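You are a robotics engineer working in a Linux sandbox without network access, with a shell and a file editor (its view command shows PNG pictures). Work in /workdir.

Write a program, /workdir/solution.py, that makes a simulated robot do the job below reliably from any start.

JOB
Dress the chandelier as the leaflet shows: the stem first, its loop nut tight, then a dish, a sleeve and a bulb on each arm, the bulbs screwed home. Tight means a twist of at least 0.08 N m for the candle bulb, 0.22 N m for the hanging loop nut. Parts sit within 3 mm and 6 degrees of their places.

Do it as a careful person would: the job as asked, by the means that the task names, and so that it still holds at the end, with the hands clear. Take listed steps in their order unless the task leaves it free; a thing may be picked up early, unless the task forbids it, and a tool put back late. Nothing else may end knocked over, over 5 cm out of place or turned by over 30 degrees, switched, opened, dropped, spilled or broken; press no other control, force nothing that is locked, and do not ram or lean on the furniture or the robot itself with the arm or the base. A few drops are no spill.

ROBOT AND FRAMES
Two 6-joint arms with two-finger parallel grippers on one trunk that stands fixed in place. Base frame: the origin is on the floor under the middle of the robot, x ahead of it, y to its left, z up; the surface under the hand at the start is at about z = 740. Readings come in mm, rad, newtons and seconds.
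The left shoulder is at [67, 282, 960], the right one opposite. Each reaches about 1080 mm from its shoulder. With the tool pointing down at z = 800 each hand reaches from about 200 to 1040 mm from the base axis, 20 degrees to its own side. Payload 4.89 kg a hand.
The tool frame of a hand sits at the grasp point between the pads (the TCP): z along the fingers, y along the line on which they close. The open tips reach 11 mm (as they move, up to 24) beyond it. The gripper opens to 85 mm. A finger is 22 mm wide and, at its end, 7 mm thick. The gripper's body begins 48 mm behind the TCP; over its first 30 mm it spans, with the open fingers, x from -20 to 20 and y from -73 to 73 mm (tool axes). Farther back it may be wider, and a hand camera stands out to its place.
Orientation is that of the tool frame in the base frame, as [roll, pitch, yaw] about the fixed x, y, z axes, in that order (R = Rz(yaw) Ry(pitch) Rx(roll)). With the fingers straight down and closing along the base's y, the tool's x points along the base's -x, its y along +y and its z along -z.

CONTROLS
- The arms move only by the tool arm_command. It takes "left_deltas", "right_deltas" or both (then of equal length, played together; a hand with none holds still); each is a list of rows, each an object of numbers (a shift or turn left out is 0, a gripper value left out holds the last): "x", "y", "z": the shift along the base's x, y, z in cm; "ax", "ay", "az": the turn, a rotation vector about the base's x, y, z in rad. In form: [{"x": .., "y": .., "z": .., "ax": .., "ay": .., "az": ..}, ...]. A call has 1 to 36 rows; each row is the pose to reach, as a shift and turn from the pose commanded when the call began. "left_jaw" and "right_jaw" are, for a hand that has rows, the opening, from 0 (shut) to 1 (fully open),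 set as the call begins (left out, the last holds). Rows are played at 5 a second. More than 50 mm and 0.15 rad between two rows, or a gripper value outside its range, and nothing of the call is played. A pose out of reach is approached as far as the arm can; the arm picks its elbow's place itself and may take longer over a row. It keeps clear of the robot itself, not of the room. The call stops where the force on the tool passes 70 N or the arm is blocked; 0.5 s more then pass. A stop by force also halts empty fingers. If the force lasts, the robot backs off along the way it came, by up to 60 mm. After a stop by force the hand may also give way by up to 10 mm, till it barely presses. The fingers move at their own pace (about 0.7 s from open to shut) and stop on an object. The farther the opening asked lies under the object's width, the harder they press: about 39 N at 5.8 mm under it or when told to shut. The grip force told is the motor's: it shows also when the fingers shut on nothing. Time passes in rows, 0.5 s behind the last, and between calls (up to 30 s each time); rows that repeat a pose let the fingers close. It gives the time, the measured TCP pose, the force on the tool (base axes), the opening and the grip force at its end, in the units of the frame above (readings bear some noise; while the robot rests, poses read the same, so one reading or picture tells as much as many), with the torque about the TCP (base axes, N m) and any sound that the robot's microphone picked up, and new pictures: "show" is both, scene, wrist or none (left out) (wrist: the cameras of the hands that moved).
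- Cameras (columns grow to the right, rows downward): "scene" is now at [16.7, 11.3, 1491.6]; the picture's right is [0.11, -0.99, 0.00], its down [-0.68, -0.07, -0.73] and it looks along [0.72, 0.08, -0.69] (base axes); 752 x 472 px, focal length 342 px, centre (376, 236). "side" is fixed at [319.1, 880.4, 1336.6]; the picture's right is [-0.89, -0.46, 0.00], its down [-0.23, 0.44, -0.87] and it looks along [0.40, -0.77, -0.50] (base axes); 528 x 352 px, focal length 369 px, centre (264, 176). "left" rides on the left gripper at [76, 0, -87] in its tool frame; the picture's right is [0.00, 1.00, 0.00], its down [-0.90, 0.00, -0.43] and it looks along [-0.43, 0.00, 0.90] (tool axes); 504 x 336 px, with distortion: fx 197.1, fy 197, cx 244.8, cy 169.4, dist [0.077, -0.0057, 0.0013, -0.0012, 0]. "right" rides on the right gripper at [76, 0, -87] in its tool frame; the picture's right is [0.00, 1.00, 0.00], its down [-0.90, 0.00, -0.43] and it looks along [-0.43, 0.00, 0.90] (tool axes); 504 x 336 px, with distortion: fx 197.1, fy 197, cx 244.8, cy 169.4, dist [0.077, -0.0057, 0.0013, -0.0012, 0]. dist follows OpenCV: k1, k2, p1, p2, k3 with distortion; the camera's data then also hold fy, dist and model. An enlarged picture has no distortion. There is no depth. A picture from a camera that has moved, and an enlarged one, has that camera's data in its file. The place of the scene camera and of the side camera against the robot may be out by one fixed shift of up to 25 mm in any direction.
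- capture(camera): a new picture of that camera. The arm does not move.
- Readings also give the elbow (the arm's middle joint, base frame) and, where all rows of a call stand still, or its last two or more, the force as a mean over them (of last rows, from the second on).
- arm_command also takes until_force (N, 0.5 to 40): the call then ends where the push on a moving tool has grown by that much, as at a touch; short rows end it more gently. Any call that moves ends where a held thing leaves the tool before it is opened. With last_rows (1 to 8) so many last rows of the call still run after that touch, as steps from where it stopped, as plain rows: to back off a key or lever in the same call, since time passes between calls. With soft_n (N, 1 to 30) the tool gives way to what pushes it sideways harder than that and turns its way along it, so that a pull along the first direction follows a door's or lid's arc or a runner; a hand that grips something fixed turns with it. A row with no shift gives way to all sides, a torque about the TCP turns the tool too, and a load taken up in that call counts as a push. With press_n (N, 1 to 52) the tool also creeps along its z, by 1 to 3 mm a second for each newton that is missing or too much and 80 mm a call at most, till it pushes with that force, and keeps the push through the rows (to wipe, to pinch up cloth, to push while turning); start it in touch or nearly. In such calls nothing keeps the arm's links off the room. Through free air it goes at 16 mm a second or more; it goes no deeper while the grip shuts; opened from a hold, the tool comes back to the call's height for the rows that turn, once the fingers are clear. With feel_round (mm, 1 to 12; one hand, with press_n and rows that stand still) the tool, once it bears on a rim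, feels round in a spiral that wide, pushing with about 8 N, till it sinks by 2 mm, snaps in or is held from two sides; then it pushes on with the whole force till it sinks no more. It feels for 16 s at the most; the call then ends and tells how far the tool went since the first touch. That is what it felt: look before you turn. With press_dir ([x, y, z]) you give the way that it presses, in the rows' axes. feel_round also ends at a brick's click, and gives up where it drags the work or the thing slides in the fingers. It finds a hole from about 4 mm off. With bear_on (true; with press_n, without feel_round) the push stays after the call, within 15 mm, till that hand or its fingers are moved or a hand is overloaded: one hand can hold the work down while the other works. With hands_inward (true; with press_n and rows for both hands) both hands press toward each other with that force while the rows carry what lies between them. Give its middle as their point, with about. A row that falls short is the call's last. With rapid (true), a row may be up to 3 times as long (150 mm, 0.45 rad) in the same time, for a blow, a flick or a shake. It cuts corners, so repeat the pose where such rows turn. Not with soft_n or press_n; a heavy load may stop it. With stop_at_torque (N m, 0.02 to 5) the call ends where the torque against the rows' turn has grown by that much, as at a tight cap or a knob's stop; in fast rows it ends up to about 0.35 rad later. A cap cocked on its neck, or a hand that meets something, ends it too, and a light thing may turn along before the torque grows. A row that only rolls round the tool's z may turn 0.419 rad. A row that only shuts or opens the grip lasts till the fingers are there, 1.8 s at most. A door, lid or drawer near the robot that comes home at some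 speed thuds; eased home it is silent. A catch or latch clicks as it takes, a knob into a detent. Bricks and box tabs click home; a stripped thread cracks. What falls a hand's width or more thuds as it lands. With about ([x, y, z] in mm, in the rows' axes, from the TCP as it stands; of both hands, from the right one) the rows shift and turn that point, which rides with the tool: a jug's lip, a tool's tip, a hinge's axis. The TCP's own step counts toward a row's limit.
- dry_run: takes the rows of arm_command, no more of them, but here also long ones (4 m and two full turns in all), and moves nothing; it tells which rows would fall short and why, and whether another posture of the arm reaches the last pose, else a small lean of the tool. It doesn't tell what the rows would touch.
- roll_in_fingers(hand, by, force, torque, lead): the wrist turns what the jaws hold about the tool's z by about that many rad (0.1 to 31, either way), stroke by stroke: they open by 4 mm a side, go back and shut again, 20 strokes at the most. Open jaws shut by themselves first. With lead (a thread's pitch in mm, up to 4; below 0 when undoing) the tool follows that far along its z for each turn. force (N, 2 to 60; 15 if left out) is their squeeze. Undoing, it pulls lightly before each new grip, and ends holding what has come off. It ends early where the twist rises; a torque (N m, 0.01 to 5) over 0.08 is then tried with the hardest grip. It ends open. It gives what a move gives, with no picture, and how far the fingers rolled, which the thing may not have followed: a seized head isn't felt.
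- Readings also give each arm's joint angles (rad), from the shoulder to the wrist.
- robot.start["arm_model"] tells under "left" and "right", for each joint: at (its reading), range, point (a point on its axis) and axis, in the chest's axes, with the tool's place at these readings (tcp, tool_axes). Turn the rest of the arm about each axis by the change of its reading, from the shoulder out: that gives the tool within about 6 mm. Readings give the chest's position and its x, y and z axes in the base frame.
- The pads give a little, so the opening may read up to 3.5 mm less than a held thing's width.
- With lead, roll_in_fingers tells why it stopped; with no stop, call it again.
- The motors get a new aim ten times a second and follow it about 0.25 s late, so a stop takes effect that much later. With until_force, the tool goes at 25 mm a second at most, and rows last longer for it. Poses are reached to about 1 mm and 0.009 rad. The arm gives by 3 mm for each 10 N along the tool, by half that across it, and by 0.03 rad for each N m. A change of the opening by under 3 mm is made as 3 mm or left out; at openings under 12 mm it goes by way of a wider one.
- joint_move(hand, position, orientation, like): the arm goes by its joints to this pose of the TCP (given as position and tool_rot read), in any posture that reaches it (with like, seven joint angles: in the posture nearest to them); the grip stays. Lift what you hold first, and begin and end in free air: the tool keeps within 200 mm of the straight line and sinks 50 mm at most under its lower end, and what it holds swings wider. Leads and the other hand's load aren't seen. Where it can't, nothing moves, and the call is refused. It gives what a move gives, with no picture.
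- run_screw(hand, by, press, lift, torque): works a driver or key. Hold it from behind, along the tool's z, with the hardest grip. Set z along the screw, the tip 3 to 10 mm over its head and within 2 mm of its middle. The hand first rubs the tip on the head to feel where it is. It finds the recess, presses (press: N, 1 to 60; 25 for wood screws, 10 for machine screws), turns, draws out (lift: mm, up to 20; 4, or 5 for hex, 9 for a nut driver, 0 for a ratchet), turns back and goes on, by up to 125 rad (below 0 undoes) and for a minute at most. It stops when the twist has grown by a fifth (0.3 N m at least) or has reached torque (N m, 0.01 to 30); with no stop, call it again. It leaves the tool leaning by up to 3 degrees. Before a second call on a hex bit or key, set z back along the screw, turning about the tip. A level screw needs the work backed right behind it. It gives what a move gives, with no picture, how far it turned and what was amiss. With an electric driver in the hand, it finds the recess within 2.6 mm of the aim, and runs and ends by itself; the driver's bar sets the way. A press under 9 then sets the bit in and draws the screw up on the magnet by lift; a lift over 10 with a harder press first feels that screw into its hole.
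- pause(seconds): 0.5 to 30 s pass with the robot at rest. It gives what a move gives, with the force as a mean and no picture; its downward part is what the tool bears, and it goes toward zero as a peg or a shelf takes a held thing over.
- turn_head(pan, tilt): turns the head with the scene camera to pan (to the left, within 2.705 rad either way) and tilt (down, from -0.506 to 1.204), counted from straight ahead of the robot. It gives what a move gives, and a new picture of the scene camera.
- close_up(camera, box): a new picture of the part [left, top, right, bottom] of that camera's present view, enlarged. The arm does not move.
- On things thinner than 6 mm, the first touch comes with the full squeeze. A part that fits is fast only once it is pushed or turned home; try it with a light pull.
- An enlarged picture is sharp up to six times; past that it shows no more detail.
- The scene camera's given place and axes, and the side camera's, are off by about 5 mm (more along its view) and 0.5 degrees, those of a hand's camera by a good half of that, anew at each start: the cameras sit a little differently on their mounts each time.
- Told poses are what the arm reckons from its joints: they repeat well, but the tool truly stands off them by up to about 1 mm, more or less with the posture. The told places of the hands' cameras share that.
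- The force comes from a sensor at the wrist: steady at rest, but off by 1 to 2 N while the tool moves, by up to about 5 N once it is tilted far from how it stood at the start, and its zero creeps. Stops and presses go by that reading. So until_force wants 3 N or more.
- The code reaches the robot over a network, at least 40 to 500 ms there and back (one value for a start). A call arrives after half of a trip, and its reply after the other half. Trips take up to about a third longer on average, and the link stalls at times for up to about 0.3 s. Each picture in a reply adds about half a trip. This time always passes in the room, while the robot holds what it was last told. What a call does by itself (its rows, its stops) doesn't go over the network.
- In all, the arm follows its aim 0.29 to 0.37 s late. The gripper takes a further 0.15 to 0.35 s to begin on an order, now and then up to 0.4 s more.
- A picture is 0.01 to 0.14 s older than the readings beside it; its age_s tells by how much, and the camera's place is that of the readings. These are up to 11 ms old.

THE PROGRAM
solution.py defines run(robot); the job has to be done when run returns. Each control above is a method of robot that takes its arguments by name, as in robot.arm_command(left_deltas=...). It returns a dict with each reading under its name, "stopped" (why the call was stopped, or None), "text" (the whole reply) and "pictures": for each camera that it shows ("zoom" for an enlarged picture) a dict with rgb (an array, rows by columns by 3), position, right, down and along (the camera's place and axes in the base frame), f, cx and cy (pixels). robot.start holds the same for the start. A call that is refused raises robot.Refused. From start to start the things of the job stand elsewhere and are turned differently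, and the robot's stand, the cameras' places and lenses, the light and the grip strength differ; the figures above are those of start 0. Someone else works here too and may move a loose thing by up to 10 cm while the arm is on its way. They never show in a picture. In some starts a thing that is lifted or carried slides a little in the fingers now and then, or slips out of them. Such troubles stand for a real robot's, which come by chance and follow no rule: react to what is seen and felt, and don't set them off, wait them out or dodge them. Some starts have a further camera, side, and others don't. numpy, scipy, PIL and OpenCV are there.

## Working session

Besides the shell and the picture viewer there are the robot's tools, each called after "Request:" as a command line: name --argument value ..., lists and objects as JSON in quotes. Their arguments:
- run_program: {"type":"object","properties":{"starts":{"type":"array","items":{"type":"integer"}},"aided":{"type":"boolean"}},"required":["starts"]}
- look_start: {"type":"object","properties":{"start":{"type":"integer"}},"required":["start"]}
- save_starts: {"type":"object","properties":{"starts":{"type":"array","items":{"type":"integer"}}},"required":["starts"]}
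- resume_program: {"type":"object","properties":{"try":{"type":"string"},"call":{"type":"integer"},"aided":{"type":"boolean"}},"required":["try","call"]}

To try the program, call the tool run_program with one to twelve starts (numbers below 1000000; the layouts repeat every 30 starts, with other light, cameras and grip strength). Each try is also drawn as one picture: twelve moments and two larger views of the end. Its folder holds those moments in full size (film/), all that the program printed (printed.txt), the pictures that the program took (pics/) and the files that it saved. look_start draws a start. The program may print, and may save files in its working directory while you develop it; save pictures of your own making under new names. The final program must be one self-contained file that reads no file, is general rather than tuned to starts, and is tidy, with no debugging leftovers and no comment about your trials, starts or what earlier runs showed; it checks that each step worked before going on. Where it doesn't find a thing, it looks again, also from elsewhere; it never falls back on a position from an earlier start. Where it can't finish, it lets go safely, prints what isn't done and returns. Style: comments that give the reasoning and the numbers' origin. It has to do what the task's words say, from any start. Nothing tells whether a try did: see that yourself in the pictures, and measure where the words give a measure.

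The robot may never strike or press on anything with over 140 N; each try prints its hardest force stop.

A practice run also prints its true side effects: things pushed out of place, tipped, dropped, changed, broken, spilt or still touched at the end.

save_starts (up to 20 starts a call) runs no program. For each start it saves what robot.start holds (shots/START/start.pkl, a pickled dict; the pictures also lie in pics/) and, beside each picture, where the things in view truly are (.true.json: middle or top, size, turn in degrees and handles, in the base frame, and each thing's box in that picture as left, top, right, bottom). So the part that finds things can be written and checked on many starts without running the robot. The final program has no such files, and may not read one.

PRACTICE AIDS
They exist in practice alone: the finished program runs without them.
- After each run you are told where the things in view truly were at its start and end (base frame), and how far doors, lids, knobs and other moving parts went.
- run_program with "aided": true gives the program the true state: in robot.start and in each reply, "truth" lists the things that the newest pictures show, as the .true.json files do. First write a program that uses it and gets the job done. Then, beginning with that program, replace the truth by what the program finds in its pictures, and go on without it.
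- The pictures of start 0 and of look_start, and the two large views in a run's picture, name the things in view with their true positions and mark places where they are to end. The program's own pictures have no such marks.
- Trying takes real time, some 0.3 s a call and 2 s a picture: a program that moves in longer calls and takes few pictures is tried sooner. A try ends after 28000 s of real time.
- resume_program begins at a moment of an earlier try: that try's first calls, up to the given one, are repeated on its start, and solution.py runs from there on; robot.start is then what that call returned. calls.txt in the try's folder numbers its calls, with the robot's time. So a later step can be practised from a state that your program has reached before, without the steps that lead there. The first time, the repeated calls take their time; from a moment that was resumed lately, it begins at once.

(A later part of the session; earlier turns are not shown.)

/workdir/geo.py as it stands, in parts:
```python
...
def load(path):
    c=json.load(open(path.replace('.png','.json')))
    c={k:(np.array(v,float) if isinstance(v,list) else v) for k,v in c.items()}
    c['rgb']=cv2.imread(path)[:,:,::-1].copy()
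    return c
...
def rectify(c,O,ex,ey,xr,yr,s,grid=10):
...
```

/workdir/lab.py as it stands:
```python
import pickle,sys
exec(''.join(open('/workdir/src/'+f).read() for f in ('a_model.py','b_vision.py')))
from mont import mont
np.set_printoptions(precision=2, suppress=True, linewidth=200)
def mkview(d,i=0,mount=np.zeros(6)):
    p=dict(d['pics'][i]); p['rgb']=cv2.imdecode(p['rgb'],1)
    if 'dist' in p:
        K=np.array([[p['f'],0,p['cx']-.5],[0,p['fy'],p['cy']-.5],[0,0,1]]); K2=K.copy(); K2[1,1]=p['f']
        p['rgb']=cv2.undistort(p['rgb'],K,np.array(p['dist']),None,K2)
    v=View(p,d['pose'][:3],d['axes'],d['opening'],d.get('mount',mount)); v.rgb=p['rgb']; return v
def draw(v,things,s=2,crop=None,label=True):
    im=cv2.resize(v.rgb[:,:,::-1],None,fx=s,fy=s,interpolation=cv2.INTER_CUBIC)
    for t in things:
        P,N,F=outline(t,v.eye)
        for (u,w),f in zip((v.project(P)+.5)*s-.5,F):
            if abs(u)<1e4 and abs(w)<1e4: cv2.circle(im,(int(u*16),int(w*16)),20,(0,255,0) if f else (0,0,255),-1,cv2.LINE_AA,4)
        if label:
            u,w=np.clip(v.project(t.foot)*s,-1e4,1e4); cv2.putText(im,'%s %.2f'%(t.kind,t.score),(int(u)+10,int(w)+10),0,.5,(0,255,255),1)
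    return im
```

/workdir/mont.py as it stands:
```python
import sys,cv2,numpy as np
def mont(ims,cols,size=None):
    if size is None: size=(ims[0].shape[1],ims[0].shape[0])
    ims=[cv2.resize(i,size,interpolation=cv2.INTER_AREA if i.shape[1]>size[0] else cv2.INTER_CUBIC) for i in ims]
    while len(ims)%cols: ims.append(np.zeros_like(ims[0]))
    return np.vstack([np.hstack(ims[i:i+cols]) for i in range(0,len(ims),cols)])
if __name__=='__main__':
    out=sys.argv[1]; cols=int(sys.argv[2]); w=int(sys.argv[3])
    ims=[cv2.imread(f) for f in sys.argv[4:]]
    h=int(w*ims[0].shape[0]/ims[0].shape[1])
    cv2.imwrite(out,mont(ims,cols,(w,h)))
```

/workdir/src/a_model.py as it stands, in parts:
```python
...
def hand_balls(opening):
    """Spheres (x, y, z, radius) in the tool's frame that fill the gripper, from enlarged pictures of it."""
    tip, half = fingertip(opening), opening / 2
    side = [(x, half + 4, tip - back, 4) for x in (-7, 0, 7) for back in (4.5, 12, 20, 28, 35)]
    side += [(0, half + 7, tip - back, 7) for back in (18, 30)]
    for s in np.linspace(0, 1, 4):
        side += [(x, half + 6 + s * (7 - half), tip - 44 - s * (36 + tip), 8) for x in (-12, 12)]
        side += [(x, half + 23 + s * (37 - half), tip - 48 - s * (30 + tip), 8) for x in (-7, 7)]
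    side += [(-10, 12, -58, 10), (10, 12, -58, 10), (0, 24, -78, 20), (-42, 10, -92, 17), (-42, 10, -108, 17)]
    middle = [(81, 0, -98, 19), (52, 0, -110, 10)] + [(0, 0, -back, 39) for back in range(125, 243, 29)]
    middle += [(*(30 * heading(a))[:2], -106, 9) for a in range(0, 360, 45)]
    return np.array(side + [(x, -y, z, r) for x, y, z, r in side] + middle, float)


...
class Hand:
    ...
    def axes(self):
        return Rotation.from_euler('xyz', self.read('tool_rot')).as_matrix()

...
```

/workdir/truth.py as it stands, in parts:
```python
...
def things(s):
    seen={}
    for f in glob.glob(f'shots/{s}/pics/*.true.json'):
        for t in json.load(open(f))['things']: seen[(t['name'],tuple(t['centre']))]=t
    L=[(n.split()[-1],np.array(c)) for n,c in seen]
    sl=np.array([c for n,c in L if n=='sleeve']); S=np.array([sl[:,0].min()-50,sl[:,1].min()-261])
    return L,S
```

View /workdir/v/a.png

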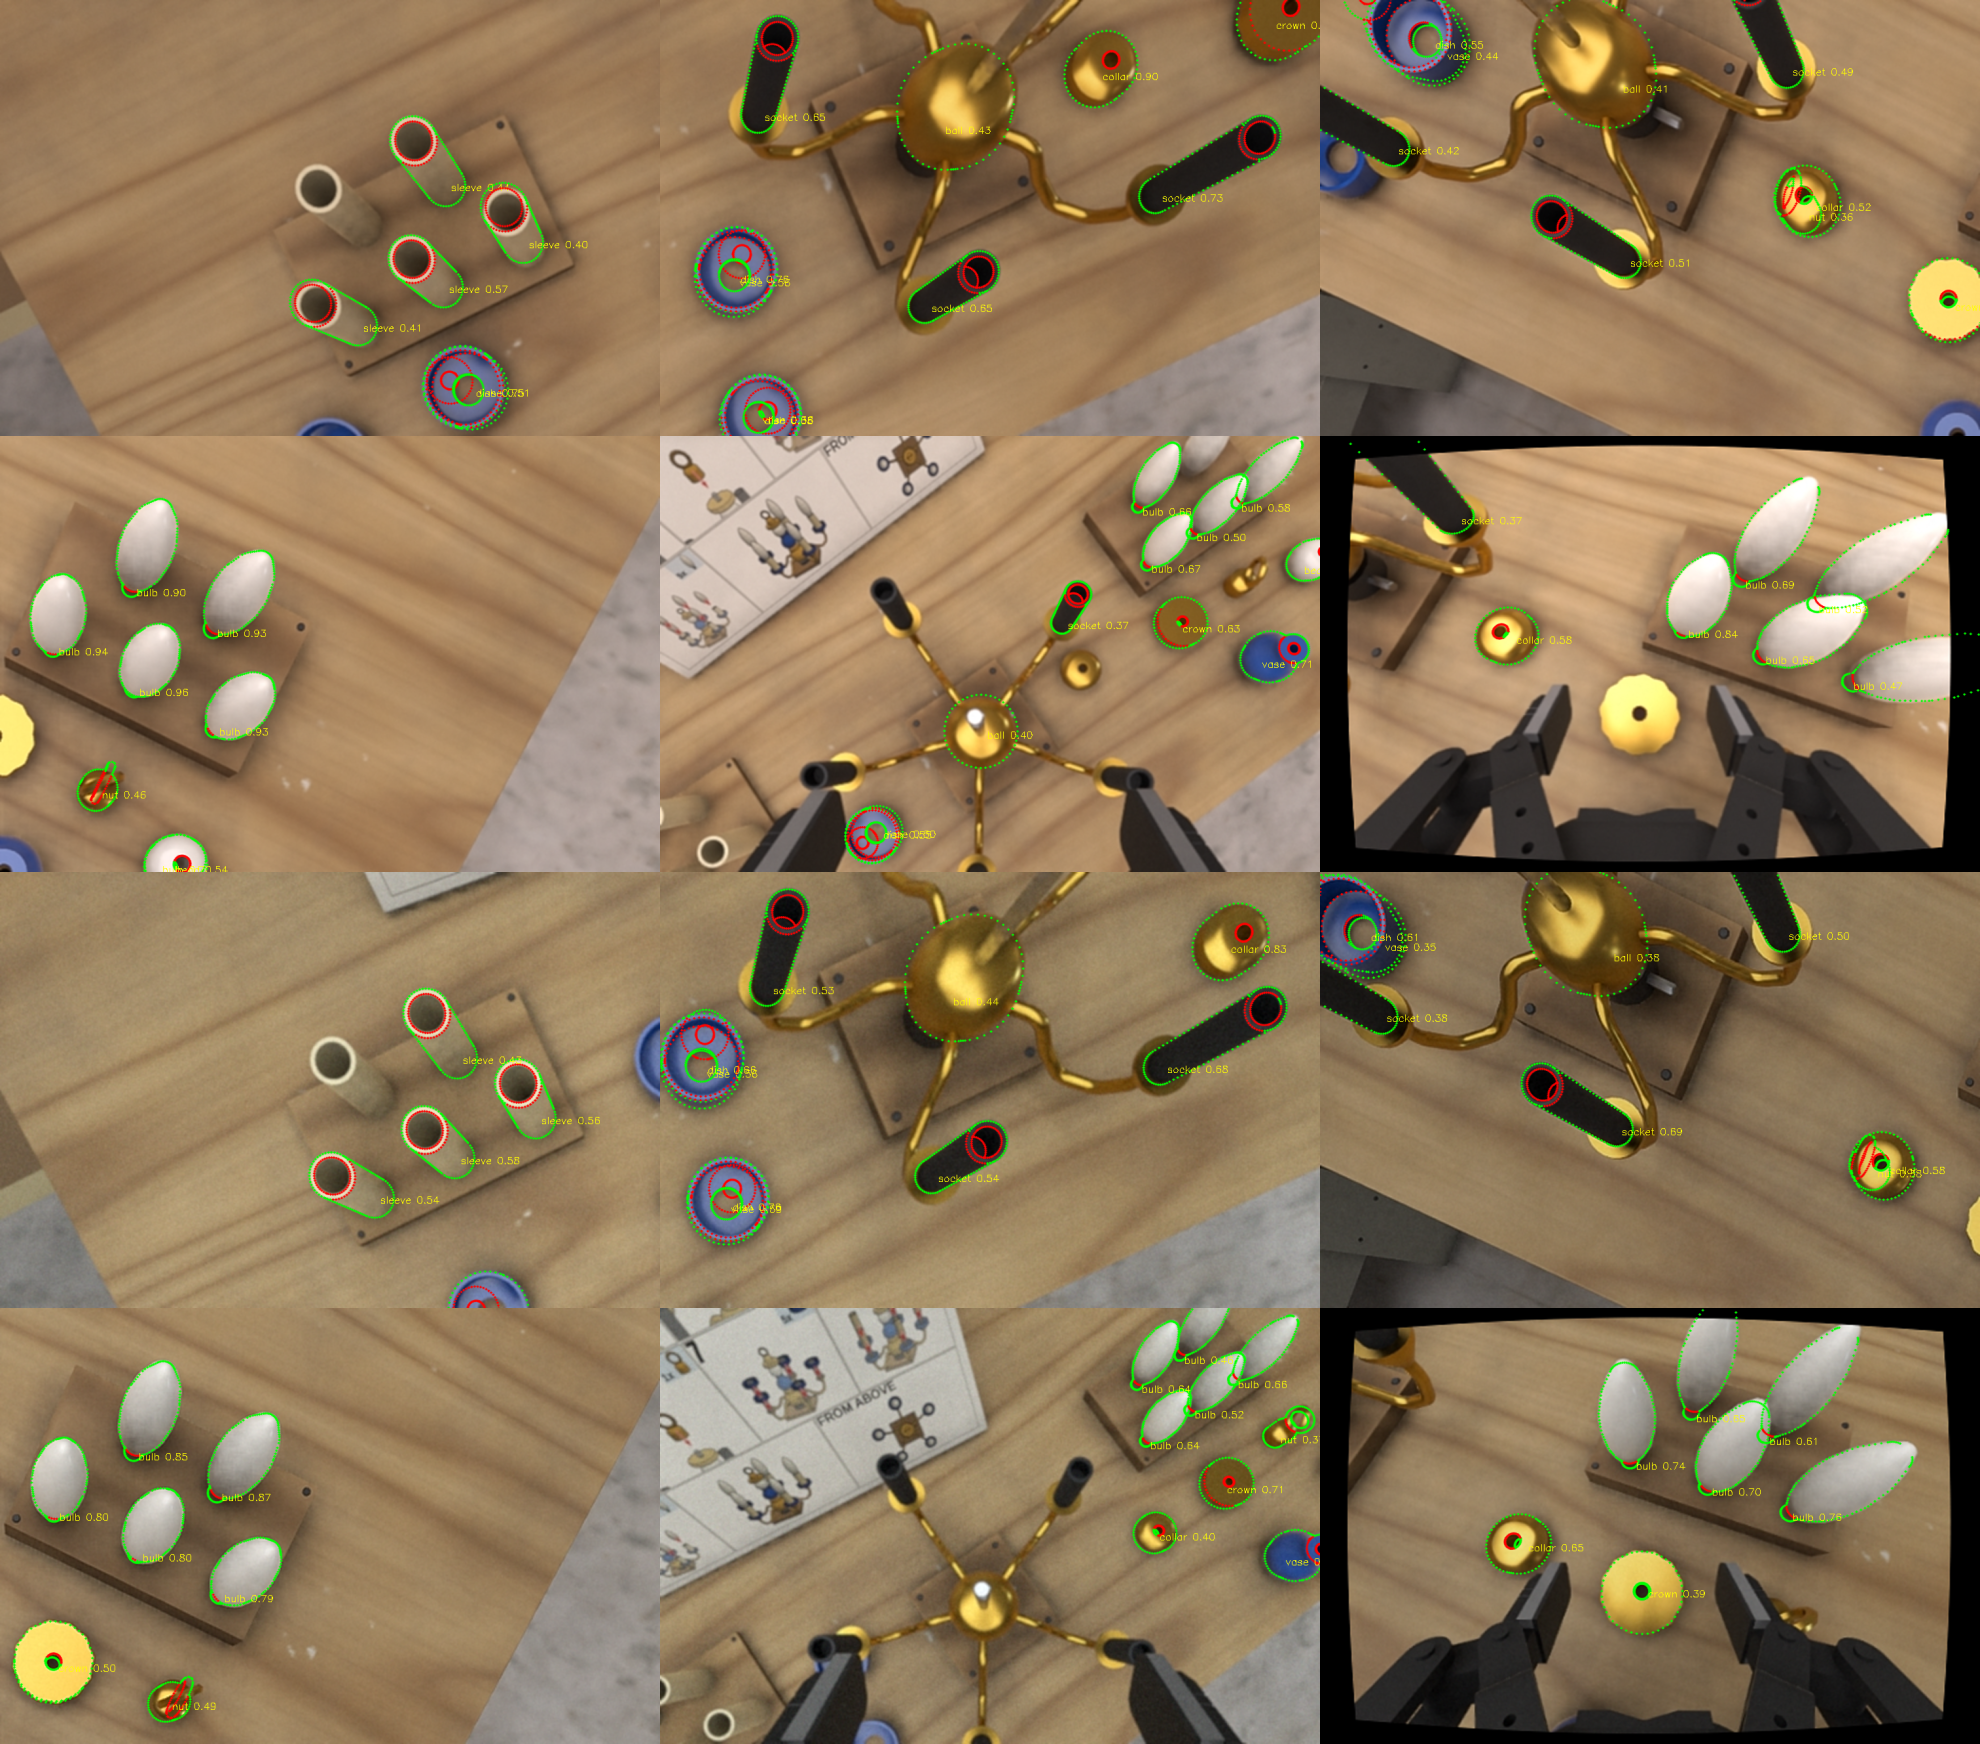

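```bash
cd /workdir && cat > t3.py <<'E'
from lab import *
import geo
def rect(v,z,xr,yr,s=2):
    c=dict(position=v.eye,right=v.axes[0],down=v.axes[1],along=v.axes[2],f=v.focal,cx=v.centre[0]+.5,cy=v.centre[1]+.5,rgb=v.rgb)
    return geo.rectify(c,[0,0,z],np.array([1.,0,0]),np.array([0,1.,0]),xr,yr,s,20)
D=pickle.load(open('runs/007_start2/data.pkl','rb'))['data']
a=rect(mkview(D[0],0),748,(820,1020),(240,480),2.5); b=rect(mkview(D[2],2),765,(820,1020),(-410,-170),2.5); c=rect(mkview(D[4],1),750,(740,940),(-90,150),2.5)
top=np.hstack([a,b,c])
# leaflet foot in the scene pictures
ims=[]
for s in range(30):
    st=pickle.load(open(f'shots/{s}/start.pkl','rb')); c=st['pictures']['scene']
    c={k:(np.array(x,float) if isinstance(x,list) else x) for k,x in c.items()}
    from truth import things
    L,S=things(s)
    im=geo.rectify(c,[S[0],S[1],740],np.array([0,-1.,0]),np.array([1.,0,0]),(-300,300),(100,330),.5,100); cv2.putText(im,str(s),(3,110),0,.6,(0,255,255),2); ims.append(im)
cv2.imwrite('v/a.png',np.vstack([top,mont(ims,5)]))
E
python3 t3.py
```

```text
(no output)
```

View /workdir/v/a.png

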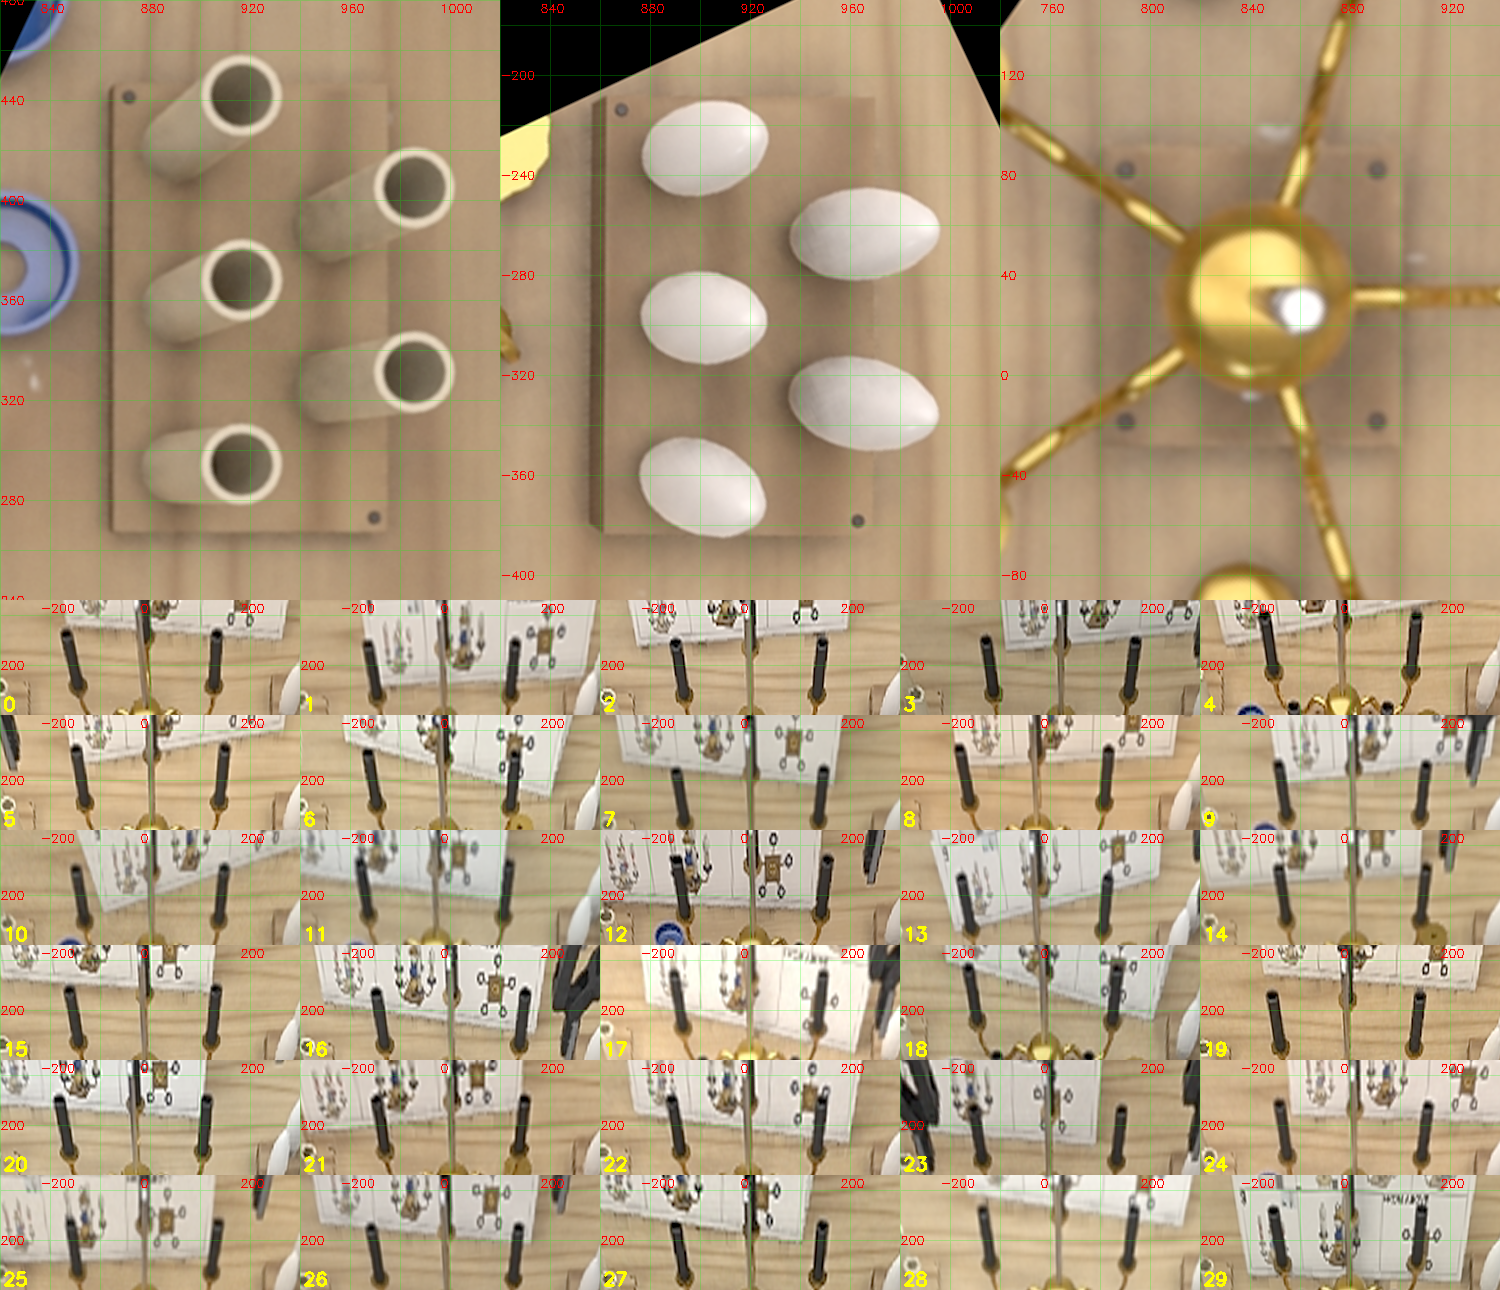

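```bash
cd /workdir && cat > t4.py <<'E'
import pickle,numpy as np,cv2,geo
from mont import mont
ims=[]
for s in (1,17,25,29,13,22):
    st=pickle.load(open(f'shots/{s}/start.pkl','rb'))
    for cam in ('side','left'):
        if cam in st['pictures']:
            im=st['pictures'][cam]['rgb'][:,:,::-1].copy(); cv2.putText(im,f'{s} {cam}',(3,20),0,.6,(0,255,255),2); ims.append(im)
cv2.imwrite('v/a.png',mont(ims,3,(600,400)))
E
python3 t4.py
```

```text
(no output)
```

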